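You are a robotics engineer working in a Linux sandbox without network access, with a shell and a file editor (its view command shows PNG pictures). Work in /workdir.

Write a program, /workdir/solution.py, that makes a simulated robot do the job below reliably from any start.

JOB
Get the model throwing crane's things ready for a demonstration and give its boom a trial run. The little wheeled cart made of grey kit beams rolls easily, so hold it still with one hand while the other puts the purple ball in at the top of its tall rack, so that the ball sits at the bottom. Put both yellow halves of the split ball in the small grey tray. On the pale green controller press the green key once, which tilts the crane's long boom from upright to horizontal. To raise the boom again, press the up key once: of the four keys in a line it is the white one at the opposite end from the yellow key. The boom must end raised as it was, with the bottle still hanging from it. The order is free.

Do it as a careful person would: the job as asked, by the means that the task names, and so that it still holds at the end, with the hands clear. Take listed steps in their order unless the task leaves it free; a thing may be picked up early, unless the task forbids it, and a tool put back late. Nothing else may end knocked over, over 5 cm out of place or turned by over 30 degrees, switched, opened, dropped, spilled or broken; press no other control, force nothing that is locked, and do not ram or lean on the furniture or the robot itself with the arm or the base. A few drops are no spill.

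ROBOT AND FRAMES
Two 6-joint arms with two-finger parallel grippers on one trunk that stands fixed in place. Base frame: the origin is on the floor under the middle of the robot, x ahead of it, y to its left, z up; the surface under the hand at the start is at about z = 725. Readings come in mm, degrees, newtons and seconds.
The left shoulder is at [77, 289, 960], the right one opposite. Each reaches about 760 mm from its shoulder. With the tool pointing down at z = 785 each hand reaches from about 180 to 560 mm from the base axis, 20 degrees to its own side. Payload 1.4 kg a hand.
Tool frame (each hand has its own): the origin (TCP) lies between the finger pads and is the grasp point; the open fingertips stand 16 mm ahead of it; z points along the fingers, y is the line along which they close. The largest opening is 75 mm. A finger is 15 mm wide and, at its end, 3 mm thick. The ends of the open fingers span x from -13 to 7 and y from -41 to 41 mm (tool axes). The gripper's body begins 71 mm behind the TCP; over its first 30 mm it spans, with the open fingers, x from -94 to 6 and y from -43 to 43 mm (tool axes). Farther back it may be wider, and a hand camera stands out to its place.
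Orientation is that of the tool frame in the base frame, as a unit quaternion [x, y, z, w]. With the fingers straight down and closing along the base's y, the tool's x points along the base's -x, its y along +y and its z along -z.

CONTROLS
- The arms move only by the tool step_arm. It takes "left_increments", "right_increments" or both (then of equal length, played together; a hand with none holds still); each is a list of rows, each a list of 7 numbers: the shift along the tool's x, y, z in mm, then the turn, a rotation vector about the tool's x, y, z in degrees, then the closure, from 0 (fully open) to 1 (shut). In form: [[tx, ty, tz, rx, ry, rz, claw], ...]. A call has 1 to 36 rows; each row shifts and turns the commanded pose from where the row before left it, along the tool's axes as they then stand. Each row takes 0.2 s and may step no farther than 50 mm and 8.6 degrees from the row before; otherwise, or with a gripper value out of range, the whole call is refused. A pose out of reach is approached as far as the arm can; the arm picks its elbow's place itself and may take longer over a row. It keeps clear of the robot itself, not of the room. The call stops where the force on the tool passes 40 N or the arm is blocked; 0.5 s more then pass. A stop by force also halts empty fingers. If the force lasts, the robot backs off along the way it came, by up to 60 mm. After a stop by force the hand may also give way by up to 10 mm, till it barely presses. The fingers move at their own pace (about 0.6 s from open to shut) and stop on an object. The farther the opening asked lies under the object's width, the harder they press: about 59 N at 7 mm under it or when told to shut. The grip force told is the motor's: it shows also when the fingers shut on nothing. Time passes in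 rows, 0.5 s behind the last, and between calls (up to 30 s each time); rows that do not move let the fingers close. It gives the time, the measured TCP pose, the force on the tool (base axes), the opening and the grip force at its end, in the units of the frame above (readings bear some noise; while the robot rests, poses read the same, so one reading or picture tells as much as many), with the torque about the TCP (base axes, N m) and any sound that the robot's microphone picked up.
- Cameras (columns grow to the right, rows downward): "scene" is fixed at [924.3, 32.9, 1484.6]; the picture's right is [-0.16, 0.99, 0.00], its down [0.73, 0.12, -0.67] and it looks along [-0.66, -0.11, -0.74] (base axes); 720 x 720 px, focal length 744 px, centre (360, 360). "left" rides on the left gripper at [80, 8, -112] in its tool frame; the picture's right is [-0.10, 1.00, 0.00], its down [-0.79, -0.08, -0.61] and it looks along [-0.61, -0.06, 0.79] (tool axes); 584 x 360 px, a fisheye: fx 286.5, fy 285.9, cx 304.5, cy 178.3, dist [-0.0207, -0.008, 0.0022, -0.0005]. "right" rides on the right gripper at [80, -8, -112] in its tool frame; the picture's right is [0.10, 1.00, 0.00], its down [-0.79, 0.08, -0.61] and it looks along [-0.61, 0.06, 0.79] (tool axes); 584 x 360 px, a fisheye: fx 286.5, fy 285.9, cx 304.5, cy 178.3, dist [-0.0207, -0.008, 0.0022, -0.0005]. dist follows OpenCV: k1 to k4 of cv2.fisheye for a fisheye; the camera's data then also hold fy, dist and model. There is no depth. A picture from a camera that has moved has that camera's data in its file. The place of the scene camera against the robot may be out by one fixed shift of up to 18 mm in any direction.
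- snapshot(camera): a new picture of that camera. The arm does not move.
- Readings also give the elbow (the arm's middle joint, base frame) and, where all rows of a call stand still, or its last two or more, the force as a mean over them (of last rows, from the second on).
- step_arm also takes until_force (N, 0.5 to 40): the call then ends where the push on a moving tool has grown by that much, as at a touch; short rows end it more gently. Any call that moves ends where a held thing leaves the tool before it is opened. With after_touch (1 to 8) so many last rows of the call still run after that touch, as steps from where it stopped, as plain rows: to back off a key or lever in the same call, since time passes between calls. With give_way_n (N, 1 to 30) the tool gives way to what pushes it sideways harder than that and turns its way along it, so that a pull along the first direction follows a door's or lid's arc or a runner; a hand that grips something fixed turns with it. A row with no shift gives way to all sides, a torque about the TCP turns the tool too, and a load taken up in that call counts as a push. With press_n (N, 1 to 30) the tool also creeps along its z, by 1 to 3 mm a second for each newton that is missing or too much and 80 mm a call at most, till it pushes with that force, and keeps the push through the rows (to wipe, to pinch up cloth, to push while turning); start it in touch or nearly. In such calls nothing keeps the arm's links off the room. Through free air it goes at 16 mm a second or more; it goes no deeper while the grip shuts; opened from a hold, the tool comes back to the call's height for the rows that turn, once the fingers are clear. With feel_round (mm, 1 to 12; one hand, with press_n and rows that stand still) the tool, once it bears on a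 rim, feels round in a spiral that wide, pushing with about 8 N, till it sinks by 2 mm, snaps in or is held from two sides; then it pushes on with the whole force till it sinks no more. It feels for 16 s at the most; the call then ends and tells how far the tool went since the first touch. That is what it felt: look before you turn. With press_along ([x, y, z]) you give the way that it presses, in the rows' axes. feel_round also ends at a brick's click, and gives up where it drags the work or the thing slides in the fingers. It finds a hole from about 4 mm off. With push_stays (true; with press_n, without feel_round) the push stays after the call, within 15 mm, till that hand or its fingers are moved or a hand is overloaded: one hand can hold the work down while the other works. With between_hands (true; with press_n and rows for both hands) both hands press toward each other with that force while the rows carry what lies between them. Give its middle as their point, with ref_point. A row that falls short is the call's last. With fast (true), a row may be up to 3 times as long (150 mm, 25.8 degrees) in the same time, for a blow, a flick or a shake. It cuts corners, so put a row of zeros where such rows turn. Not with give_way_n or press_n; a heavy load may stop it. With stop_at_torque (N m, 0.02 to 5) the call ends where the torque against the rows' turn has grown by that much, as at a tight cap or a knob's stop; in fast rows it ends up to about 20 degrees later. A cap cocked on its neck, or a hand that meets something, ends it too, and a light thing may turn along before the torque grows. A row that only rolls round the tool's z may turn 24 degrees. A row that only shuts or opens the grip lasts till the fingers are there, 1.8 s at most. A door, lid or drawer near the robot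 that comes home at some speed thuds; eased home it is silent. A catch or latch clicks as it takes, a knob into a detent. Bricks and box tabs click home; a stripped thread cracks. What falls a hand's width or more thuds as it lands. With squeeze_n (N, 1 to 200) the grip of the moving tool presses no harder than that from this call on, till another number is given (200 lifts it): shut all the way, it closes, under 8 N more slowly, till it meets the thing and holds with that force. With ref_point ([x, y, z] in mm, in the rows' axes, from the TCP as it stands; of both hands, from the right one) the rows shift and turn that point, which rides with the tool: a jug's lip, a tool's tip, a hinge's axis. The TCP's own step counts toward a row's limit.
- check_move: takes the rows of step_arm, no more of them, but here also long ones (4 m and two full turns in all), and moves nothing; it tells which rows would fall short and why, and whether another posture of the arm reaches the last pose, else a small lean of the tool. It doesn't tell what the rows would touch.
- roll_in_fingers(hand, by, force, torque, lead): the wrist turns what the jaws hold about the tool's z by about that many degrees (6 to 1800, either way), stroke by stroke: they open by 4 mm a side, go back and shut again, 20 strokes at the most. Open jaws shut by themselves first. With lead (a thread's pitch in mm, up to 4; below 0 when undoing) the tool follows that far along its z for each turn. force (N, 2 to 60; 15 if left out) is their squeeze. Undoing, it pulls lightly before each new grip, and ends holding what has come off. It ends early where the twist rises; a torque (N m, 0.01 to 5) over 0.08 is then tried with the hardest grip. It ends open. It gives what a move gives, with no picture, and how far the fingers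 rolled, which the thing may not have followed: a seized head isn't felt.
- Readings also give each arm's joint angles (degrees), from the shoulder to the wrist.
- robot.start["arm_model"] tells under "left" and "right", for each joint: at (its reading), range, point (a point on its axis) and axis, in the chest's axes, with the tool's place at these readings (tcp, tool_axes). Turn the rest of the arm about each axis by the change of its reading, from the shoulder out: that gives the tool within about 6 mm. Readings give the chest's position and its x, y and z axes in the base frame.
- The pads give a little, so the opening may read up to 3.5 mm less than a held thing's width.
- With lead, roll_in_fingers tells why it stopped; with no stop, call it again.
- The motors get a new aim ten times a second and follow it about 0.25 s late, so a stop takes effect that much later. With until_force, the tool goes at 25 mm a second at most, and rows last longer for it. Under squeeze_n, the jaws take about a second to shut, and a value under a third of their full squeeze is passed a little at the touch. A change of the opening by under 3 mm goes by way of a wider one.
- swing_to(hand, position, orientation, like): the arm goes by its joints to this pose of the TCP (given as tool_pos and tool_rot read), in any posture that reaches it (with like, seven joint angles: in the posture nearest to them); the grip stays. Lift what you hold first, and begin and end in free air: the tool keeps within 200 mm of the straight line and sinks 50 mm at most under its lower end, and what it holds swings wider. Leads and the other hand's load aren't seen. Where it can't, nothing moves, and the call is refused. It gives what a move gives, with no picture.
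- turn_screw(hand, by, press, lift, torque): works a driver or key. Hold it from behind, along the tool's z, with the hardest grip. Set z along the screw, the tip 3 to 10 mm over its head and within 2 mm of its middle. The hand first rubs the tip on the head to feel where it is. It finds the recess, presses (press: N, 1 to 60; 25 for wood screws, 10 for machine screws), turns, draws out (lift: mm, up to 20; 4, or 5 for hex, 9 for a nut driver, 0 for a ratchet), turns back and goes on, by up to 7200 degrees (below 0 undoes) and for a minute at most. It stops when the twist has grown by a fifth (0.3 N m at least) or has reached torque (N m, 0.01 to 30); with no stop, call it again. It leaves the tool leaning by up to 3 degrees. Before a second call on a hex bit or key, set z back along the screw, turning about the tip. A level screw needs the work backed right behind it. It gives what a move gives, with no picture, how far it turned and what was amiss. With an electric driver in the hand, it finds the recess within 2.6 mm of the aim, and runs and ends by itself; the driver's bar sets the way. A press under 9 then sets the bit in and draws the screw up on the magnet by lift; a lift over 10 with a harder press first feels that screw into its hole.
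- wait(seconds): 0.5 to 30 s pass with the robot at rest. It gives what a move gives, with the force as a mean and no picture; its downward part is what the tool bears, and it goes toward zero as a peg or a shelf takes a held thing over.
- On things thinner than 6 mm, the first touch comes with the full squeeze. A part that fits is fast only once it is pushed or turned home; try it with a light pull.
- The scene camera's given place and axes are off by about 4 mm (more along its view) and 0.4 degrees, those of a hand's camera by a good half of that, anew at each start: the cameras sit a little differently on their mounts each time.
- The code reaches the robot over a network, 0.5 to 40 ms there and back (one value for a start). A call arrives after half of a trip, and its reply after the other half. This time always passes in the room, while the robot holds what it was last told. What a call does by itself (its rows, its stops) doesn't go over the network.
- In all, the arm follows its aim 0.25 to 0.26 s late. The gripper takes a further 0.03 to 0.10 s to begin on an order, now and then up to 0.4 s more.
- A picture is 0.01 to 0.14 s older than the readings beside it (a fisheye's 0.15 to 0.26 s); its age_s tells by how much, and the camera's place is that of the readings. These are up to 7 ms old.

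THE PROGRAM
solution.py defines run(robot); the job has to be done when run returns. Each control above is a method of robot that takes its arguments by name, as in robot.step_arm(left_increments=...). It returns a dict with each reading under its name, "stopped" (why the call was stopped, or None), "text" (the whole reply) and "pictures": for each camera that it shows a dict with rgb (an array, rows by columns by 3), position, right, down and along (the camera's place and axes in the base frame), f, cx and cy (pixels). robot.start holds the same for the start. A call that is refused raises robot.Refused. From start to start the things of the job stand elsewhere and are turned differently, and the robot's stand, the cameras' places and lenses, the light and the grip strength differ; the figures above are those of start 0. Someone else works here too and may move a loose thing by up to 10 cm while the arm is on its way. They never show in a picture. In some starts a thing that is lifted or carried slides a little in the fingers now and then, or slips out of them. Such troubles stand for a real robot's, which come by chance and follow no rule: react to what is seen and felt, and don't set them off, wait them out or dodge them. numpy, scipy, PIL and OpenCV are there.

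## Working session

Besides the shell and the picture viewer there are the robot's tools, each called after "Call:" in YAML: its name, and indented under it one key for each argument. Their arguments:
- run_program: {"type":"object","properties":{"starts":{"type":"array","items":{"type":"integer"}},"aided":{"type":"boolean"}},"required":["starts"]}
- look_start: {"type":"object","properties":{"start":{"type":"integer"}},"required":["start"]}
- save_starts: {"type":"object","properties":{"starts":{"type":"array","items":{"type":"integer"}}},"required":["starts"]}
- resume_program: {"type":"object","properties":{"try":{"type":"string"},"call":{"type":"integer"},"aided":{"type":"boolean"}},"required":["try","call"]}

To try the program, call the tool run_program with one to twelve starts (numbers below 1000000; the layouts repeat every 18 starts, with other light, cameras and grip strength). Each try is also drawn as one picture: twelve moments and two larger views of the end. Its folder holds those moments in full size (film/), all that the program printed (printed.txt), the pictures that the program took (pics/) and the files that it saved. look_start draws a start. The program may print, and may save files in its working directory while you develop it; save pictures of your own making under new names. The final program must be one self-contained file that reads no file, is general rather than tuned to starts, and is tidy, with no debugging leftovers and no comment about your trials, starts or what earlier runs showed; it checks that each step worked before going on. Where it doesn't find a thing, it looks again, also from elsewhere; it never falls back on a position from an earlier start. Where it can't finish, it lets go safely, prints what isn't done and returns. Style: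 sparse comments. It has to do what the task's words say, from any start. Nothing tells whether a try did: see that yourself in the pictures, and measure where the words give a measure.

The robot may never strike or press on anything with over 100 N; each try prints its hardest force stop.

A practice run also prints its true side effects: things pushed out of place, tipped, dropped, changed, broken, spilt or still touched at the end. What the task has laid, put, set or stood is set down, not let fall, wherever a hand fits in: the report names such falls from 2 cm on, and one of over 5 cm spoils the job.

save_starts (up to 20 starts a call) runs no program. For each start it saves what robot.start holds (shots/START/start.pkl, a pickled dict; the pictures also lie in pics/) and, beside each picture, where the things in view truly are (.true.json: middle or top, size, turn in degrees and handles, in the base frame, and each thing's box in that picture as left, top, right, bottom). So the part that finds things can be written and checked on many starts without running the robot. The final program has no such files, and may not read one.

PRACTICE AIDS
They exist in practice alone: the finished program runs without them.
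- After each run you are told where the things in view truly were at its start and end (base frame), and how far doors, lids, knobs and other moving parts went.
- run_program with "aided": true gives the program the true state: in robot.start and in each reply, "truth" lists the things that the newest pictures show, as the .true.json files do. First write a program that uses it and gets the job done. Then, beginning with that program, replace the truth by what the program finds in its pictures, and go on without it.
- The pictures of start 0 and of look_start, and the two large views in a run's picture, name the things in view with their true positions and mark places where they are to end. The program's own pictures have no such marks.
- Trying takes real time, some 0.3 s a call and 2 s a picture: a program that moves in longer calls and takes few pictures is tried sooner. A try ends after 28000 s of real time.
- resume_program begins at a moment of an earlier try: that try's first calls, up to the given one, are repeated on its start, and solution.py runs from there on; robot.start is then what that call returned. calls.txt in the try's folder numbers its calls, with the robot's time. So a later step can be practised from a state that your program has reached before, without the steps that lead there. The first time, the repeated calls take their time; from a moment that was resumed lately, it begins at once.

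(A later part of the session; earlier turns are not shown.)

Call:
run_program:
  starts: [2,12,31,28,47,22,25,26]
  aided: true

```text
start 2: the program ran to its end; ended at 351 s after 144 calls; force stops 0; side effects: none; picture: runs/021_start2/film.png
truly, at the start (base frame, mm): ball cart middle [424.0, -144.0, 834.0], turned -105.0 degrees; plastic ball middle [590.0, -250.0, 751.0], turned -118.0 degrees; cart ball rack top [414.0, -147.0, 770.0], turned -105.0 degrees; half of a split ball middle [542.0, 152.0, 738.0], turned -117.0 degrees; grey scrap tray top [467.0, 42.0, 728.0], turned -135.0 degrees; half of a split ball middle [537.0, -71.0, 738.0], turned -135.0 degrees; level key middle [675.0, -6.0, 770.0], slid to -0.0 (shut 0.0, open 2.0); up key middle [687.0, 17.0, 770.0], slid to -0.0 (shut 0.0, open 2.0); ball gate middle [384.0, -136.0, 781.0], turned to 0.0 degrees (shut 0.0, open 95.0); cart front wheel middle [341.0, -177.0, 736.0], turned to 0.0 degrees (shut 0.0, open 360.0); cart lamp key middle [479.0, -158.0, 796.0], slid to -0.0 (shut 0.0, open 2.0); cart front wheel middle [369.0, -74.0, 736.0], turned to 0.0 degrees (shut 0.0, open 360.0); cart wheel middle [441.0, -218.0, 753.0], turned to 0.0 degrees (shut 0.0, open 360.0); cart wheel middle [476.0, -88.0, 753.0], turned to 0.0 degrees (shut 0.0, open 360.0); printer front flap middle [315.0, -491.0, 935.0], turned to -0.0 degrees (shut 0.0, open 88.0); scrap tray middle [467.0, 42.0, 742.0], turned -135.0 degrees
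truly, at the end (base frame, mm): ball cart middle [430.0, -148.0, 834.0], turned -102.0 degrees; plastic ball middle [417.0, -153.0, 796.0], turned -178.0 degrees; cart ball rack top [421.0, -152.0, 770.0], turned -102.0 degrees; half of a split ball middle [440.0, 25.0, 742.0], turned 110.0 degrees; grey scrap tray top [463.0, 43.0, 728.0], turned -137.0 degrees; half of a split ball middle [492.0, 62.0, 742.0], turned -120.0 degrees; level key middle [675.0, -6.0, 770.0], slid to -0.0 (shut 0.0, open 2.0); up key middle [687.0, 17.0, 770.0], slid to -0.0 (shut 0.0, open 2.0); printer front flap middle [315.0, -491.0, 935.0], turned to -0.0 degrees (shut 0.0, open 88.0); ball gate middle [390.0, -142.0, 781.0], turned to 0.0 degrees (shut 0.0, open 95.0); cart front wheel middle [349.0, -185.0, 736.0], turned to -29.1 degrees (shut 0.0, open 360.0); cart wheel middle [451.0, -221.0, 753.0], turned to -20.4 degrees (shut 0.0, open 360.0); cart lamp key middle [486.0, -160.0, 796.0], slid to -0.0 (shut 0.0, open 2.0); cart front wheel middle [372.0, -80.0, 736.0], turned to -7.8 degrees (shut 0.0, open 360.0); cart wheel middle [479.0, -90.0, 753.0], turned to -9.5 degrees (shut 0.0, open 360.0); scrap tray middle [463.0, 43.0, 742.0], turned -137.0 degrees
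truly, parts that move: level key slides from 0 (shut) to 2 (open) mm: -0 at the start, -0 to 1.9 on the way, -0 at the end; up key slides from 0 (shut) to 2 (open) mm: -0 at the start, -0 to 2 on the way, -0 at the end; ball gate turns from 0 (shut) to 95 (open) degrees: 0 at the start, 0 to 0 on the way, 0 at the end; cart front wheel turns from 0 (shut) to 360 (open) degrees: 0 at the start, -0.4 to 0 on the way, -0.4 at the end; cart lamp key slides from 0 (shut) to 2 (open) mm: -0 at the start, -0 to -0 on the way, -0 at the end; cart front wheel turns from 0 (shut) to 360 (open) degrees: 0 at the start, -0.2 to 0 on the way, -0.2 at the end; cart wheel turns from 0 (shut) to 360 (open) degrees: 0 at the start, -0.2 to 0 on the way, -0.2 at the end; cart wheel turns from 0 (shut) to 360 (open) degrees: 0 at the start, -0.1 to 0 on the way, -0.1 at the end
465.1,  42.8]), 43)} None True [] [array([31.6, -0.7, 26.1]), array([-31.8,   8. ,  26.1])]
== try_boom 144 348.9
All done.
calls 144 348.9
real 1073

start 12: the program ran to its end; ended at 396 s after 159 calls; force stops 0; side effects: none; picture: runs/021_start12/film.png
truly, at the start (base frame, mm): ball cart middle [355.0, -54.0, 834.0], turned -126.0 degrees; plastic ball middle [496.0, -134.0, 751.0], turned -160.0 degrees; cart ball rack top [344.0, -54.0, 770.0], turned -126.0 degrees; half of a split ball middle [511.0, 254.0, 738.0], turned -155.0 degrees; grey scrap tray top [450.0, 158.0, 728.0], turned -54.0 degrees; half of a split ball middle [502.0, 35.0, 738.0], turned -135.0 degrees; level key middle [639.0, 100.0, 770.0], slid to -0.0 (shut 0.0, open 2.0); up key middle [652.0, 123.0, 770.0], slid to -0.0 (shut 0.0, open 2.0); cart lamp key middle [401.0, -87.0, 796.0], slid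 to -0.0 (shut 0.0, open 2.0); ball gate middle [320.0, -32.0, 781.0], turned to 0.0 degrees (shut 0.0, open 95.0); cart wheel middle [344.0, -129.0, 753.0], turned to 0.0 degrees (shut 0.0, open 360.0); cart front wheel middle [266.0, -55.0, 736.0], turned to 0.0 degrees (shut 0.0, open 360.0); cart wheel middle [423.0, -21.0, 753.0], turned to 0.0 degrees (shut 0.0, open 360.0); cart front wheel middle [328.0, 31.0, 736.0], turned to 0.0 degrees (shut 0.0, open 360.0); printer front flap middle [280.0, -385.0, 935.0], turned to -0.0 degrees (shut 0.0, open 88.0); scrap tray middle [450.0, 158.0, 742.0], turned -54.0 degrees
truly, at the end (base frame, mm): ball cart middle [357.0, -55.0, 834.0], turned -127.0 degrees; plastic ball middle [344.0, -50.0, 796.0], turned -86.0 degrees; cart ball rack top [346.0, -54.0, 770.0], turned -127.0 degrees; half of a split ball middle [424.0, 180.0, 742.0], turned -115.0 degrees; grey scrap tray top [449.0, 159.0, 728.0], turned -54.0 degrees; half of a split ball middle [468.0, 133.0, 742.0], turned 158.0 degrees; level key middle [640.0, 100.0, 770.0], slid to -0.0 (shut 0.0, open 2.0); up key middle [652.0, 123.0, 770.0], slid to -0.0 (shut 0.0, open 2.0); printer front flap middle [280.0, -385.0, 935.0], turned to -0.0 degrees (shut 0.0, open 88.0); cart wheel middle [345.0, -129.0, 753.0], turned to -2.0 degrees (shut 0.0, open 360.0); cart lamp key middle [402.0, -88.0, 796.0], slid to -0.0 (shut 0.0, open 2.0); ball gate middle [322.0, -33.0, 781.0], turned to 0.0 degrees (shut 0.0, open 95.0); cart front wheel middle [267.0, -55.0, 736.0], turned to -4.6 degrees (shut 0.0, open 360.0); cart front wheel middle [331.0, 31.0, 736.0], turned to -6.4 degrees (shut 0.0, open 360.0); printer paper drawer middle [373.0, -435.0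, 776.0], slid to 0.0 (shut 0.0, open 310.0); scrap tray middle [449.0, 159.0, 742.0], turned -54.0 degrees
truly, parts that move: level key slides from 0 (shut) to 2 (open) mm: -0 at the start, -0 to 2 on the way, -0 at the end; up key slides from 0 (shut) to 2 (open) mm: -0 at the start, -0 to 2 on the way, -0 at the end; cart lamp key slides from 0 (shut) to 2 (open) mm: -0 at the start, -0 to -0 on the way, -0 at the end; ball gate turns from 0 (shut) to 95 (open) degrees: 0 at the start, 0 to 0 on the way, 0 at the end; cart wheel turns from 0 (shut) to 360 (open) degrees: 0 at the start, 0 to 0 on the way, 0 at the end; cart front wheel turns from 0 (shut) to 360 (open) degrees: 0 at the start, 0 to 0 on the way, 0 at the end; cart wheel turns from 0 (shut) to 360 (open) degrees: 0 at the start, 0 to 0 on the way, 0 at the end; cart front wheel turns from 0 (shut) to 360 (open) degrees: 0 at the start, 0 to 0 on the way, 0 at the end
49.5, 163.2]), 127)} None True [] [array([-33.2,   2.6,  26.1]), array([31.8, 10.2, 26.1])]
== try_boom 159 394.1
All done.
calls 159 394.1
real 1150

start 31: the program ran to its end; ended at 1591 s after 343 calls; force stops 0; side effects: none; picture: runs/021_start31/film.png
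truly, at the start (base frame, mm): ball cart middle [405.0, -168.0, 834.0], turned -134.0 degrees; plastic ball middle [530.0, -233.0, 751.0], turned 87.0 degrees; cart ball rack top [395.0, -167.0, 770.0], turned -134.0 degrees; half of a split ball middle [504.0, 199.0, 738.0], turned 152.0 degrees; grey scrap tray top [437.0, 91.0, 728.0], turned 164.0 degrees; half of a split ball middle [502.0, -35.0, 738.0], turned -135.0 degrees; level key middle [640.0, 30.0, 770.0], slid to -0.0 (shut 0.0, open 2.0); up key middle [652.0, 52.0, 770.0], slid to -0.0 (shut 0.0, open 2.0); ball gate middle [374.0, -142.0, 781.0], turned to 0.0 degrees (shut 0.0, open 95.0); cart lamp key middle [446.0, -208.0, 796.0], slid to -0.0 (shut 0.0, open 2.0); cart wheel middle [384.0, -241.0, 753.0], turned to 0.0 degrees (shut 0.0, open 360.0); cart front wheel middle [317.0, -157.0, 736.0], turned to 0.0 degrees (shut 0.0, open 360.0); cart wheel middle [477.0, -145.0, 753.0], turned to 0.0 degrees (shut 0.0, open 360.0); cart front wheel middle [391.0, -80.0, 736.0], turned to 0.0 degrees (shut 0.0, open 360.0); scrap tray middle [437.0, 91.0, 742.0], turned 164.0 degrees; printer front flap middle [279.0, -456.0, 935.0], turned to -0.0 degrees (shut 0.0, open 88.0)
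truly, at the end (base frame, mm): ball cart middle [405.0, -168.0, 834.0], turned -134.0 degrees; plastic ball middle [530.0, -233.0, 751.0], turned 87.0 degrees; cart ball rack top [395.0, -167.0, 770.0], turned -134.0 degrees; half of a split ball middle [470.0, 94.0, 742.0], turned 62.0 degrees; grey scrap tray top [436.0, 98.0, 728.0], turned 164.0 degrees; half of a split ball middle [412.0, 99.0, 742.0], turned -75.0 degrees; level key middle [640.0, 30.0, 770.0], slid to -0.0 (shut 0.0, open 2.0); up key middle [652.0, 52.0, 770.0], slid to -0.0 (shut 0.0, open 2.0); printer front flap middle [279.0, -456.0, 935.0], turned to -0.0 degrees (shut 0.0, open 88.0); ball gate middle [374.0, -142.0, 781.0], turned to 0.0 degrees (shut 0.0, open 95.0); cart front wheel middle [317.0, -157.0, 736.0], turned to 0.0 degrees (shut 0.0, open 360.0); cart wheel middle [384.0, -241.0, 753.0], turned to 0.0 degrees (shut 0.0, open 360.0); cart lamp key middle [446.0, -208.0, 796.0], slid to -0.0 (shut 0.0, open 2.0); cart front wheel middle [391.0, -80.0, 736.0], turned to 0.0 degrees (shut 0.0, open 360.0); cart wheel middle [477.0, -145.0, 753.0], turned to 0.0 degrees (shut 0.0, open 360.0); scrap tray middle [436.0, 98.0, 742.0], turned 164.0 degrees
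truly, parts that move: level key slides from 0 (shut) to 2 (open) mm: -0 at the start, -0 to 2 on the way, -0 at the end; up key slides from 0 (shut) to 2 (open) mm: -0 at the start, -0 to 2 on the way, -0 at the end; ball gate turns from 0 (shut) to 95 (open) degrees: 0 at the start, 0 to 0 on the way, 0 at the end; cart lamp key slides from 0 (shut) to 2 (open) mm: -0 at the start, -0 to -0 on the way, -0 at the end; cart wheel turns from 0 (shut) to 360 (open) degrees: 0 at the start, 0 to 0 on the way, 0 at the end; cart front wheel turns from 0 (shut) to 360 (open) degrees: 0 at the start, 0 to 0 on the way, 0 at the end; cart wheel turns from 0 (shut) to 360 (open) degrees: 0 at the start, 0 to 0 on the way, 0 at the end; cart front wheel turns from 0 (shut) to 360 (open) degrees: 0 at the start, 0 to 0 on the way, 0 at the end
100.2, 751. ]), 1)] []
load_ball: cannot find the ball
== try_boom 343 1591.1
Not done: the ball is not in the cart's rack
calls 343 1591.1
real 3329

start 28: the program ran to its end; ended at 313 s after 137 calls; force stops 0; side effects: none; picture: runs/021_start28/film.png
truly, at the start (base frame, mm): ball cart middle [396.0, -152.0, 834.0], turned -114.0 degrees; plastic ball middle [543.0, -283.0, 751.0], turned -32.0 degrees; cart ball rack top [386.0, -154.0, 770.0], turned -114.0 degrees; half of a split ball middle [506.0, 163.0, 738.0], turned -144.0 degrees; grey scrap tray top [440.0, 96.0, 728.0], turned 138.0 degrees; half of a split ball middle [511.0, -62.0, 738.0], turned 69.0 degrees; level key middle [640.0, 30.0, 770.0], slid to -0.0 (shut 0.0, open 2.0); up key middle [652.0, 52.0, 770.0], slid to -0.0 (shut 0.0, open 2.0); ball gate middle [357.0, -138.0, 781.0], turned to 0.0 degrees (shut 0.0,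 open 95.0); cart lamp key middle [447.0, -175.0, 796.0], slid to -0.0 (shut 0.0, open 2.0); cart wheel middle [401.0, -227.0, 753.0], turned to 0.0 degrees (shut 0.0, open 360.0); cart front wheel middle [309.0, -171.0, 736.0], turned to 0.0 degrees (shut 0.0, open 360.0); printer front flap middle [279.0, -456.0, 935.0], turned to -0.0 degrees (shut 0.0, open 88.0); scrap tray middle [440.0, 96.0, 742.0], turned 138.0 degrees; cart wheel middle [456.0, -105.0, 753.0], turned to 0.0 degrees (shut 0.0, open 360.0); cart front wheel middle [353.0, -73.0, 736.0], turned to 0.0 degrees (shut 0.0, open 360.0)
truly, at the end (base frame, mm): ball cart middle [391.0, -152.0, 834.0], turned -112.0 degrees; plastic ball middle [379.0, -153.0, 796.0], turned 93.0 degrees; cart ball rack top [381.0, -154.0, 770.0], turned -112.0 degrees; half of a split ball middle [461.0, 81.0, 742.0], turned 92.0 degrees; grey scrap tray top [437.0, 98.0, 728.0], turned 138.0 degrees; half of a split ball middle [415.0, 131.0, 742.0], turned 54.0 degrees; level key middle [640.0, 30.0, 770.0], slid to -0.0 (shut 0.0, open 2.0); up key middle [652.0, 52.0, 770.0], slid to -0.0 (shut 0.0, open 2.0); printer front flap middle [279.0, -456.0, 935.0], turned to -0.0 degrees (shut 0.0, open 88.0); ball gate middle [352.0, -139.0, 781.0], turned to 0.0 degrees (shut 0.0, open 95.0); cart front wheel middle [304.0, -174.0, 736.0], turned to 17.0 degrees (shut 0.0, open 360.0); cart wheel middle [398.0, -227.0, 753.0], turned to 3.8 degrees (shut 0.0, open 360.0); cart lamp key middle [443.0, -173.0, 796.0], slid to -0.0 (shut 0.0, open 2.0); cart front wheel middle [345.0, -75.0, 736.0], turned to 30.5 degrees (shut 0.0, open 360.0); cart wheel middle [449.0, -103.0, 753.0], turned to 11.7 degrees (shut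 0.0, open 360.0); scrap tray middle [437.0, 98.0, 742.0], turned 138.0 degrees
truly, parts that move: level key slides from 0 (shut) to 2 (open) mm: -0 at the start, -0 to 2 on the way, -0 at the end; up key slides from 0 (shut) to 2 (open) mm: -0 at the start, -0 to 2 on the way, -0 at the end; ball gate turns from 0 (shut) to 95 (open) degrees: 0 at the start, 0 to 0 on the way, 0 at the end; cart lamp key slides from 0 (shut) to 2 (open) mm: -0 at the start, -0 to -0 on the way, -0 at the end; cart wheel turns from 0 (shut) to 360 (open) degrees: 0 at the start, -0.6 to 0 on the way, -0.6 at the end; cart front wheel turns from 0 (shut) to 360 (open) degrees: 0 at the start, -0.8 to 0 on the way, -0.8 at the end; printer front flap turns from 0 (shut) to 88 (open) degrees: -0 at the start, -0 to -0 on the way, -0 at the end; cart wheel turns from 0 (shut) to 360 (open) degrees: 0 at the start, 0 to 0 on the way, -0 at the end
435.4,  99.1]), 138)} None True [] [array([40.2, -6.5, 26.1]), array([-28.8,  -0.4,  26.1])]
== try_boom 137 311.3
All done.
calls 137 311.3
real 962

start 47: the program ran to its end; ended at 370 s after 151 calls; force stops 0; side effects: none; picture: runs/021_start47/film.png
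truly, at the start (base frame, mm): ball cart middle [424.0, -144.0, 834.0], turned -105.0 degrees; plastic ball middle [608.0, -310.0, 751.0], turned 127.0 degrees; cart ball rack top [414.0, -147.0, 770.0], turned -105.0 degrees; half of a split ball middle [520.0, 147.0, 738.0], turned -126.0 degrees; grey scrap tray top [467.0, 42.0, 728.0], turned -135.0 degrees; half of a split ball middle [537.0, -71.0, 738.0], turned -135.0 degrees; level key middle [675.0, -6.0, 770.0], slid to -0.0 (shut 0.0, open 2.0); up key middle [687.0, 17.0, 770.0], slid to -0.0 (shut 0.0, open 2.0); ball gate middle [384.0, -136.0, 781.0], turned to 0.0 degrees (shut 0.0, open 95.0); cart front wheel middle [341.0, -177.0, 736.0], turned to 0.0 degrees (shut 0.0, open 360.0); cart lamp key middle [479.0, -158.0, 796.0], slid to -0.0 (shut 0.0, open 2.0); cart wheel middle [441.0, -218.0, 753.0], turned to 0.0 degrees (shut 0.0, open 360.0); cart front wheel middle [369.0, -74.0, 736.0], turned to 0.0 degrees (shut 0.0, open 360.0); printer front flap middle [315.0, -491.0, 935.0], turned to -0.0 degrees (shut 0.0, open 88.0); cart wheel middle [476.0, -88.0, 753.0], turned to 0.0 degrees (shut 0.0, open 360.0); scrap tray middle [467.0, 42.0, 742.0], turned -135.0 degrees
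truly, at the end (base frame, mm): ball cart middle [429.0, -146.0, 834.0], turned -104.0 degrees; plastic ball middle [424.0, -151.0, 796.0], turned -116.0 degrees; cart ball rack top [419.0, -150.0, 770.0], turned -104.0 degrees; half of a split ball middle [441.0, 23.0, 742.0], turned 113.0 degrees; grey scrap tray top [464.0, 43.0, 728.0], turned -136.0 degrees; half of a split ball middle [491.0, 65.0, 742.0], turned -128.0 degrees; level key middle [675.0, -6.0, 770.0], slid to -0.0 (shut 0.0, open 2.0); up key middle [687.0, 17.0, 770.0], slid to -0.0 (shut 0.0, open 2.0); printer front flap middle [315.0, -491.0, 935.0], turned to -0.0 degrees (shut 0.0, open 88.0); ball gate middle [388.0, -140.0, 781.0], turned to 0.0 degrees (shut 0.0, open 95.0); cart front wheel middle [346.0, -181.0, 736.0], turned to -11.6 degrees (shut 0.0, open 360.0); cart wheel middle [447.0, -220.0, 753.0], turned to -13.3 degrees (shut 0.0, open 360.0); cart lamp key middle [483.0, -159.0, 796.0], slid to -0.0 (shut 0.0, open 2.0); cart front wheel middle [372.0, -77.0, 736.0], turned to -1.2 degrees (shut 0.0, open 360.0); cart wheel middle [479.0, -89.0, 753.0], turned to -6.5 degrees (shut 0.0, open 360.0); scrap tray middle [464.0, 43.0, 742.0], turned -136.0 degrees
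truly, parts that move: level key slides from 0 (shut) to 2 (open) mm: -0 at the start, -0 to 2 on the way, -0 at the end; up key slides from 0 (shut) to 2 (open) mm: -0 at the start, -0 to 2 on the way, -0 at the end; ball gate turns from 0 (shut) to 95 (open) degrees: 0 at the start, 0 to 0 on the way, 0 at the end; cart front wheel turns from 0 (shut) to 360 (open) degrees: 0 at the start, -0.8 to 0.3 on the way, -0.8 at the end; cart lamp key slides from 0 (shut) to 2 (open) mm: -0 at the start, -0 to -0 on the way, -0 at the end; cart wheel turns from 0 (shut) to 360 (open) degrees: 0 at the start, -0.4 to 0.1 on the way, -0.4 at the end; cart front wheel turns from 0 (shut) to 360 (open) degrees: 0 at the start, -0.3 to 0.3 on the way, -0.3 at the end; printer front flap turns from 0 (shut) to 88 (open) degrees: -0 at the start, -0 to -0 on the way, -0 at the end
465.3,  40.8]), 44)} None True [] [array([31.7, -5.6, 26.1]), array([-33.7,  -2.2,  26.1])]
== try_boom 151 368.0
All done.
calls 151 368.0
real 1113

start 22: the program ran to its end; ended at 466 s after 141 calls; force stops 0; side effects: none; picture: runs/021_start22/film.png
truly, at the start (base frame, mm): ball cart middle [389.0, -108.0, 834.0], turned -105.0 degrees; plastic ball middle [544.0, -268.0, 751.0], turned -145.0 degrees; cart ball rack top [379.0, -112.0, 770.0], turned -105.0 degrees; half of a split ball middle [518.0, 191.0, 738.0], turned -32.0 degrees; grey scrap tray top [461.0, 93.0, 728.0], turned -43.0 degrees; half of a split ball middle [502.0, -35.0, 738.0], turned -135.0 degrees; level key middle [640.0, 30.0, 770.0], slid to -0.0 (shut 0.0, open 2.0); up key middle [652.0, 52.0, 770.0], slid to -0.0 (shut 0.0, open 2.0); ball gate middle [348.0, -101.0, 781.0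], turned to 0.0 degrees (shut 0.0, open 95.0); cart front wheel middle [306.0, -142.0, 736.0], turned to 0.0 degrees (shut 0.0, open 360.0); cart lamp key middle [443.0, -123.0, 796.0], slid to -0.0 (shut 0.0, open 2.0); cart front wheel middle [334.0, -38.0, 736.0], turned to 0.0 degrees (shut 0.0, open 360.0); cart wheel middle [406.0, -182.0, 753.0], turned to 0.0 degrees (shut 0.0, open 360.0); cart wheel middle [440.0, -53.0, 753.0], turned to 0.0 degrees (shut 0.0, open 360.0); scrap tray middle [461.0, 93.0, 742.0], turned -43.0 degrees; printer front flap middle [280.0, -456.0, 935.0], turned to -0.0 degrees (shut 0.0, open 88.0)
truly, at the end (base frame, mm): ball cart middle [386.0, -112.0, 834.0], turned -100.0 degrees; plastic ball middle [375.0, -119.0, 796.0], turned -31.0 degrees; cart ball rack top [376.0, -117.0, 770.0], turned -100.0 degrees; half of a split ball middle [477.0, 67.0, 742.0], turned -74.0 degrees; grey scrap tray top [459.0, 93.0, 728.0], turned -42.0 degrees; half of a split ball middle [423.0, 113.0, 742.0], turned -34.0 degrees; level key middle [640.0, 30.0, 770.0], slid to -0.0 (shut 0.0, open 2.0); up key middle [652.0, 52.0, 770.0], slid to -0.0 (shut 0.0, open 2.0); printer front flap middle [280.0, -456.0, 935.0], turned to -0.0 degrees (shut 0.0, open 88.0); ball gate middle [345.0, -109.0, 781.0], turned to 0.0 degrees (shut 0.0, open 95.0); cart front wheel middle [306.0, -153.0, 736.0], turned to 3.3 degrees (shut 0.0, open 360.0); cart wheel middle [410.0, -184.0, 753.0], turned to -9.1 degrees (shut 0.0, open 360.0); cart lamp key middle [442.0, -122.0, 796.0], slid to -0.0 (shut 0.0, open 2.0); cart front wheel middle [324.0, -48.0, 736.0], turned to 38.2 degrees (shut 0.0, open 360.0); cart wheel middle [432.0, -52.0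, 753.0], turned to 13.1 degrees (shut 0.0, open 360.0); scrap tray middle [459.0, 93.0, 742.0], turned -42.0 degrees
truly, parts that move: level key slides from 0 (shut) to 2 (open) mm: -0 at the start, -0 to 2 on the way, -0 at the end; up key slides from 0 (shut) to 2 (open) mm: -0 at the start, -0 to 2 on the way, -0 at the end; ball gate turns from 0 (shut) to 95 (open) degrees: 0 at the start, 0 to 0 on the way, 0 at the end; cart front wheel turns from 0 (shut) to 360 (open) degrees: 0 at the start, 0 to 0 on the way, 0 at the end; cart lamp key slides from 0 (shut) to 2 (open) mm: -0 at the start, -0 to -0 on the way, -0 at the end; cart front wheel turns from 0 (shut) to 360 (open) degrees: 0 at the start, 0 to 0 on the way, 0 at the end; cart wheel turns from 0 (shut) to 360 (open) degrees: 0 at the start, 0 to 0 on the way, 0 at the end; cart wheel turns from 0 (shut) to 360 (open) degrees: 0 at the start, 0 to 0 on the way, 0 at the end
58. ,  92.2]), 138)} None True [] [array([44. , 10. , 26.1]), array([-27.4,   9. ,  26. ])]
== try_boom 141 435.9
All done.
calls 141 435.9
real 1251

start 25: the program ran to its end; ended at 695 s after 212 calls; force stops 0; side effects: none; picture: runs/021_start25/film.png
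truly, at the start (base frame, mm): ball cart middle [341.0, -168.0, 834.0], turned -122.0 degrees; plastic ball middle [519.0, -266.0, 751.0], turned 3.0 degrees; cart ball rack top [330.0, -168.0, 770.0], turned -122.0 degrees; half of a split ball middle [515.0, 120.0, 738.0], turned -113.0 degrees; grey scrap tray top [404.0, 61.0, 728.0], turned -21.0 degrees; half of a split ball middle [488.0, -107.0, 738.0], turned 11.0 degrees; level key middle [604.0, -6.0, 770.0], slid to -0.0 (shut 0.0, open 2.0); up key middle [617.0, 17.0, 770.0], slid to -0.0 (shut 0.0, open 2.0); ball gate middle [304.0, -149.0, 781.0], turned to 0.0 degrees (shut 0.0, open 95.0); cart lamp key middle [388.0, -198.0, 796.0], slid to -0.0 (shut 0.0, open 2.0); cart wheel middle [335.0, -244.0, 753.0], turned to 0.0 degrees (shut 0.0, open 360.0); cart front wheel middle [252.0, -175.0, 736.0], turned to 0.0 degrees (shut 0.0, open 360.0); cart wheel middle [406.0, -130.0, 753.0], turned to 0.0 degrees (shut 0.0, open 360.0); cart front wheel middle [309.0, -85.0, 736.0], turned to 0.0 degrees (shut 0.0, open 360.0); scrap tray middle [404.0, 61.0, 742.0], turned -21.0 degrees; angle sensor cable middle [551.0, 147.0, 810.0]
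truly, at the end (base frame, mm): ball cart middle [360.0, -190.0, 834.0], turned -109.0 degrees; plastic ball middle [345.0, -191.0, 796.0], turned 141.0 degrees; cart ball rack top [350.0, -193.0, 770.0], turned -109.0 degrees; half of a split ball middle [424.0, 46.0, 742.0], turned -145.0 degrees; grey scrap tray top [400.0, 61.0, 728.0], turned -20.0 degrees; half of a split ball middle [369.0, 77.0, 742.0], turned 75.0 degrees; level key middle [604.0, -6.0, 770.0], slid to -0.0 (shut 0.0, open 2.0); up key middle [617.0, 17.0, 770.0], slid to -0.0 (shut 0.0, open 2.0); ball gate middle [321.0, -180.0, 781.0], turned to 0.0 degrees (shut 0.0, open 95.0); printer front flap middle [244.0, -491.0, 935.0], turned to -0.0 degrees (shut 0.0, open 88.0); cart front wheel middle [275.0, -218.0, 736.0], turned to 4.8 degrees (shut 0.0, open 360.0); cart lamp key middle [414.0, -208.0, 796.0], slid to -0.0 (shut 0.0, open 2.0); cart wheel middle [372.0, -265.0, 753.0], turned to -91.3 degrees (shut 0.0, open 360.0); cart front wheel middle [310.0, -116.0, 736.0], turned to 25.0 degrees (shut 0.0, open 360.0); cart wheel middle [416.0, -138.0, 753.0], turned to -33.2 degrees (shut 0.0, open 360.0); long boom middle [584.0, 251.0, 977.0], turned to -0.0 degrees (shut 0.0, open 54.0)
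truly, parts that move: level key slides from 0 (shut) to 2 (open) mm: -0 at the start, -0 to 2 on the way, -0 at the end; up key slides from 0 (shut) to 2 (open) mm: -0 at the start, -0 to 2 on the way, -0 at the end; ball gate turns from 0 (shut) to 95 (open) degrees: 0 at the start, 0 to 0 on the way, 0 at the end; cart lamp key slides from 0 (shut) to 2 (open) mm: -0 at the start, -0 to -0 on the way, -0 at the end; cart wheel turns from 0 (shut) to 360 (open) degrees: 0 at the start, -1.1 to 0 on the way, -0.1 at the end; cart front wheel turns from 0 (shut) to 360 (open) degrees: 0 at the start, 0 to 0 on the way, 0 at the end; cart wheel turns from 0 (shut) to 360 (open) degrees: 0 at the start, -0.4 to 0 on the way, -0.4 at the end; cart front wheel turns from 0 (shut) to 360 (open) degrees: 0 at the start, -0.8 to 0 on the way, -0.8 at the end
97.8,  54.1]), 160)} None True [] [array([37.2, -6.6, 26.1]), array([-23.6,   3.9,  25.9])]
== try_boom 212 665.4
All done.
calls 212 665.4
real 1866

start 26: the program ran to its end; ended at 351 s after 138 calls; force stops 0; side effects: none; picture: runs/021_start26/film.png
truly, at the start (base frame, mm): ball cart middle [389.0, -108.0, 834.0], turned -105.0 degrees; plastic ball middle [524.0, -243.0, 751.0], turned 120.0 degrees; cart ball rack top [379.0, -112.0, 770.0], turned -105.0 degrees; half of a split ball middle [508.0, 175.0, 738.0], turned 69.0 degrees; grey scrap tray top [441.0, 93.0, 728.0], turned 123.0 degrees; half of a split ball middle [498.0, -34.0, 738.0], turned 137.0 degrees; level key middle [640.0, 30.0, 770.0], slid to -0.0 (shut 0.0, open 2.0); up key middle [652.0, 52.0, 770.0], slid to -0.0 (shut 0.0, open 2.0); ball gate middle [348.0, -101.0, 781.0], turned to 0.0 degrees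 (shut 0.0, open 95.0); cart lamp key middle [443.0, -123.0, 796.0], slid to -0.0 (shut 0.0, open 2.0); cart wheel middle [406.0, -182.0, 753.0], turned to 0.0 degrees (shut 0.0, open 360.0); cart front wheel middle [306.0, -142.0, 736.0], turned to 0.0 degrees (shut 0.0, open 360.0); cart wheel middle [440.0, -53.0, 753.0], turned to 0.0 degrees (shut 0.0, open 360.0); scrap tray middle [441.0, 93.0, 742.0], turned 123.0 degrees; cart front wheel middle [334.0, -38.0, 736.0], turned to 0.0 degrees (shut 0.0, open 360.0); printer front flap middle [279.0, -456.0, 935.0], turned to -0.0 degrees (shut 0.0, open 88.0)
truly, at the end (base frame, mm): ball cart middle [394.0, -112.0, 834.0], turned -103.0 degrees; plastic ball middle [383.0, -117.0, 796.0], turned -130.0 degrees; cart ball rack top [384.0, -116.0, 770.0], turned -103.0 degrees; half of a split ball middle [451.0, 70.0, 742.0], turned 12.0 degrees; grey scrap tray top [439.0, 94.0, 728.0], turned 123.0 degrees; half of a split ball middle [424.0, 116.0, 742.0], turned -37.0 degrees; level key middle [640.0, 30.0, 770.0], slid to -0.0 (shut 0.0, open 2.0); up key middle [652.0, 52.0, 770.0], slid to -0.0 (shut 0.0, open 2.0); printer front flap middle [279.0, -456.0, 935.0], turned to -0.0 degrees (shut 0.0, open 88.0); ball gate middle [353.0, -106.0, 781.0], turned to 0.0 degrees (shut 0.0, open 95.0); cart front wheel middle [312.0, -148.0, 736.0], turned to 5.3 degrees (shut 0.0, open 360.0); cart wheel middle [414.0, -185.0, 753.0], turned to -17.2 degrees (shut 0.0, open 360.0); cart lamp key middle [449.0, -124.0, 796.0], slid to -0.0 (shut 0.0, open 2.0); cart front wheel middle [335.0, -44.0, 736.0], turned to 9.8 degrees (shut 0.0, open 360.0); scrap tray middle [439.0, 94.0, 742.0], turned 123.0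 degrees; cart wheel middle [443.0, -54.0, 753.0], turned to -6.6 degrees (shut 0.0, open 360.0)
truly, parts that move: level key slides from 0 (shut) to 2 (open) mm: -0 at the start, -0 to 2 on the way, -0 at the end; up key slides from 0 (shut) to 2 (open) mm: -0 at the start, -0 to 2 on the way, -0 at the end; ball gate turns from 0 (shut) to 95 (open) degrees: 0 at the start, 0 to 0 on the way, 0 at the end; cart lamp key slides from 0 (shut) to 2 (open) mm: -0 at the start, -0 to -0 on the way, -0 at the end; cart wheel turns from 0 (shut) to 360 (open) degrees: 0 at the start, -0.9 to 0 on the way, -0.9 at the end; cart front wheel turns from 0 (shut) to 360 (open) degrees: 0 at the start, -2.2 to 0 on the way, -2.2 at the end; cart wheel turns from 0 (shut) to 360 (open) degrees: 0 at the start, 0 to 0.4 on the way, 0.4 at the end; cart front wheel turns from 0 (shut) to 360 (open) degrees: 0 at the start, 0 to 0.2 on the way, 0.1 at the end
39.2,  91.2]), 123)} None True [] [array([-29.3,   6. ,  26.2]), array([25.9,  3.4, 26.2])]
== try_boom 138 348.5
All done.
calls 138 348.5
real 1008
```

```bash
cd /workdir; ls; ls dev/src; wc -l dev/src/*.py; ls runs | tail -20
```

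```text
dev
pics
runs
shots
solution.py
start0
a_geom.py
b_vision.py
b_wround.py
b_zmodels.py
c_arm.py
d_cell.py
e_opts.py
f_job.py
  102 dev/src/a_geom.py
  273 dev/src/b_vision.py
   80 dev/src/b_wround.py
   96 dev/src/b_zmodels.py
  364 dev/src/c_arm.py
  169 dev/src/d_cell.py
   65 dev/src/e_opts.py
  206 dev/src/f_job.py
 1355 total
015_start1
015_start6
016_start0
016_start6
017_start0
017_start6
018_start1
018_start12
018_start16
018_start2
018_start5
018_start9
021_start12
021_start2
021_start22
021_start25
021_start26
021_start28
021_start31
021_start47
```

```bash
cd /workdir; cat dev/src/d_cell.py
```

```text
# ---------------------------------------------------------------- the bench

WORLD = Pose([0, 0, 0])
BENCH = Box(WORLD, (-900, -900, 0), (1500, 900, TABLE))
STAND = [Box(WORLD, (-150, -420, 0), (150, 420, 885)), Box.rod((0, 0, 885), (0, 0, 1400), 45)]
BODIES = {
    CART: [((-59, -40, 0), (49, 44, 163)), ((-22, 26, 160), (18, 35, 178)), ((32, -28, 160), (48, 3, 213)),
           ((-43, 40, 0), (31, 87, 74)), ((-84, 16, 0), (72, 72, 57)), ((-65, -75, 0), (52, -38, 32)),
           ((40, 15, 55), (62, 82, 97))],
    CONTROLLER: [((-56, -45, 0), (56, 45, 47))],
    TRAY: [((-70, -43, 0), (70, -40, 35)), ((-70, 40, 0), (70, 43, 35)),
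           ((-70, -43, 0), (-67, 43, 35)), ((67, -43, 0), (70, 43, 35))]}
SEAT = np.array([0.0, -6.0, 71.0])


def fixtures(controller):
    """What stands around the controller: the crane with its cable and the room that its boom sweeps, and the printer."""
    crane = controller @ Pose([-251, -232, 0], turn([0, 0, 74]))
    cable = controller([(-72, -32, 13), (-121, -132, 80), (-157, -200, 143), (-188, -239, 167)])
    printer = controller @ Pose([380, -61, 0], turn([0, 0, 77]))
    return ([Box(crane, (-260, -62, -200), (420, 62, 260), 8), Box(crane, (-260, -30, 0), (800, 30, 750), 15),
             Box(crane, (-40, -100, 0), (100, 0, 20)), Box(printer, (0, -450, 0), (450, 0, 410), 8)]
            + [Box.rod(a, b, 10) for a, b in zip(cable, cable[1:])])


def in_tray(tray, centre):
    return (np.abs(tray.inverse()(centre) - [0, 0, 15]) < [58, 32, 35]).all()


def in_rack(view, cart):
    """Whether the picture shows the ball at the bottom of the rack."""
    rows, columns = np.nonzero(coloured(view, PURPLE))
    towards = cart(SEAT) - view.pose.p
    gap = np.linalg.norm(np.cross(view.rays(np.c_[columns, rows]), towards), axis=1)
    disc = np.pi * (RADIUS * view.focal[0] / np.linalg.norm(towards)) ** 2
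    return (gap < RADIUS + 8).sum() > max(0.08 * disc, 0.85 * (gap < 2.5 * RADIUS).sum())


class Cell:
    """The robot and what it knows of the bench."""

    def __init__(self, robot):
        self.robot, self.readings = robot, robot.start
        self.arms = self.left, self.right = Arm(self, "left"), Arm(self, "right")
        self.places, self.anchor = {}, None
        self.shift, self.sightings = np.zeros(3), 0
        self.ball, self.racked = None, False
        self.halves, self.stowed = [], []
        self.reached, self.clicked, self.misses = [], False, 0

    def step(self, **arguments):
        self.readings = self.robot.step_arm(**arguments)
        self.clicked |= "click" in self.readings.get("heard", "")
        return self.readings["stopped"]

    def wait(self, seconds):
        self.readings = self.robot.wait(seconds=seconds)

    def recentre(self, offset):
        """Corrects the scene camera's place, and all that it has shown, by what a hand has seen from close by."""
        self.sightings += 1
        by = offset * [1, 1, 0] / self.sightings
        self.shift = self.shift + by
        self.places = {model: place.shifted(by) for model, place in self.places.items()}
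        self.anchor = self.anchor.shifted(by)
        for thing in filter(None, [self.ball, *self.halves]):
            thing.centre = thing.centre + by

    def carrier(self, name):
        return next((arm for arm in self.arms if arm.load and arm.load.name == name), None)

    def boxes(self, thing):
        if isinstance(thing, Model):
            return [Box(self.places[thing], low, high) for low, high in BODIES[thing]]
        if thing.opens > 0:
            return [Box.rod(thing.centre - 12 * UP + [x, y, 0], thing.centre - 12 * UP - [x, y, 0], 12)
                    for x, y in ((14, 0), (10, 10), (0, 14), (-10, 10))]
        return [Box.rod(thing.centre, thing.centre, RADIUS)]

    def obstacles(self, arm, but=()):
        stowed = [Round(self.places[TRAY](at), 1, 1) for at in self.stowed]
        things = [thing for thing in [*self.places, self.ball, *self.halves, *stowed] if thing and thing not in but]
        boxes = STAND + (fixtures(self.anchor) if self.anchor else []) + [box for thing in things for box in self.boxes(thing)]
        if len(self.places) < len(BODIES):
            boxes.append(Box(WORLD, (200, -500, 0), (900, 500, TABLE + 215)))
        if "arm" not in but:
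            boxes += (self.right if arm is self.left else self.left).outline()
        return boxes + [BENCH] * (BENCH not in but)

    def scene(self):
        view = View(self.robot.snapshot(camera="scene")["pictures"]["scene"])
        view.pose = view.pose.shifted(self.shift)
        for arm in self.arms:
            if arm.load:
                view.hide_ball(arm.pose(arm.load.in_tool), RADIUS + 35)
        return view

    def views(self):
        """Pictures of the bench, for as long as more are wanted."""
        yield self.scene()
        for arm in self.arms:
            arm.park()
        yield self.scene()
        for x, y, heading in ((230, 200, -10), (300, 60, -35), (300, 60, 35)):
            for arm, sign in ((self.left, 1), (self.right, -1)):
                pose = Pose([x, sign * y, 1030], aim(sign * heading, 15, 0))
                plan = arm.choose([(0, pose, pose)], self.obstacles(arm), 75)
                if plan.cost < 5 and not arm.load:
                    arm.grip(75)
                    arm.travel(plan.posture)
                    view = self.aligned(arm.look())
                    arm.park()
                    yield view

    def aligned(self, view):
        """Brings a hand camera's picture into line with the scene camera's, by a thing that both have shown."""
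        for model in (CONTROLLER, CART):
            if model in self.places:
                place = self.places[model]
                pose, match = model.track(view, place)
                print("     align", model.name, round(match, 2), pose.p - place.p, rotvec(pose.R @ place.R.T))  # DEV
                if match > model.sure + 0.1 and np.linalg.norm(rotvec(pose.R @ place.R.T)) < 9:
                    view.pose = place @ pose.inverse() @ view.pose
                    break
        return view

    def survey(self, *wanted):
        """Looks the bench over till the wanted things are seen, and notes where all that is seen stands."""
        missing = {*wanted, *(model.name for model in BODIES if model not in self.places)}
        missing -= {"ball"} if self.carrier("ball") else set()
        for view in self.views():
            for model in BODIES:
                if model.name in missing or view.dist is None:
                    place = model.locate(view, self.places.get(model))
                    if place:
                        self.places[model] = place
                        missing.discard(model.name)
            self.anchor = self.anchor or self.places.get(CONTROLLER)
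            if ("ball" in missing or view.dist is None) and self.note_ball(view):
                missing.discard("ball")
            if ("halves" in missing or view.dist is None) and self.note_halves(view):
                missing.discard("halves")
            print("   survey", missing, {m.name: (p.p[:2], round(p.yaw)) for m, p in self.places.items()}, self.ball and self.ball.centre, self.racked, [(h.centre, h.opens) for h in self.halves], self.stowed)  # DEV
            if not missing:
                return
        raise Trouble("cannot find the " + " and the ".join(sorted(missing)))

    def note_ball(self, view):
        ball = next(iter(find_rounds(view, PURPLE, [0])), None)
        if (ball is None or ball.support < 0.8) and CART in self.places and in_rack(view, self.places[CART]):
            self.ball, self.racked = None, True
            return True
        if ball and ball.support > (0.8 if self.racked else 0.6):
            self.ball, self.racked = ball, False
            return True
        return self.racked

    def note_halves(self, view):
        if TRAY not in self.places:
            return False
        tray, free = self.places[TRAY], 2 - bool(self.carrier("half"))
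        seen = [half for half in find_rounds(view, GOLD, [1, -1]) if half.support > 0.55 or in_tray(tray, half.centre)][:free]
        inside = [tray.inverse()(half.centre) for half in seen if in_tray(tray, half.centre)]
        self.halves = [half for half in seen if not in_tray(tray, half.centre)]
        if len(inside) > len(self.stowed) or len(seen) == free:
            self.stowed = inside
        return len(self.halves) + len(self.stowed) >= free
```

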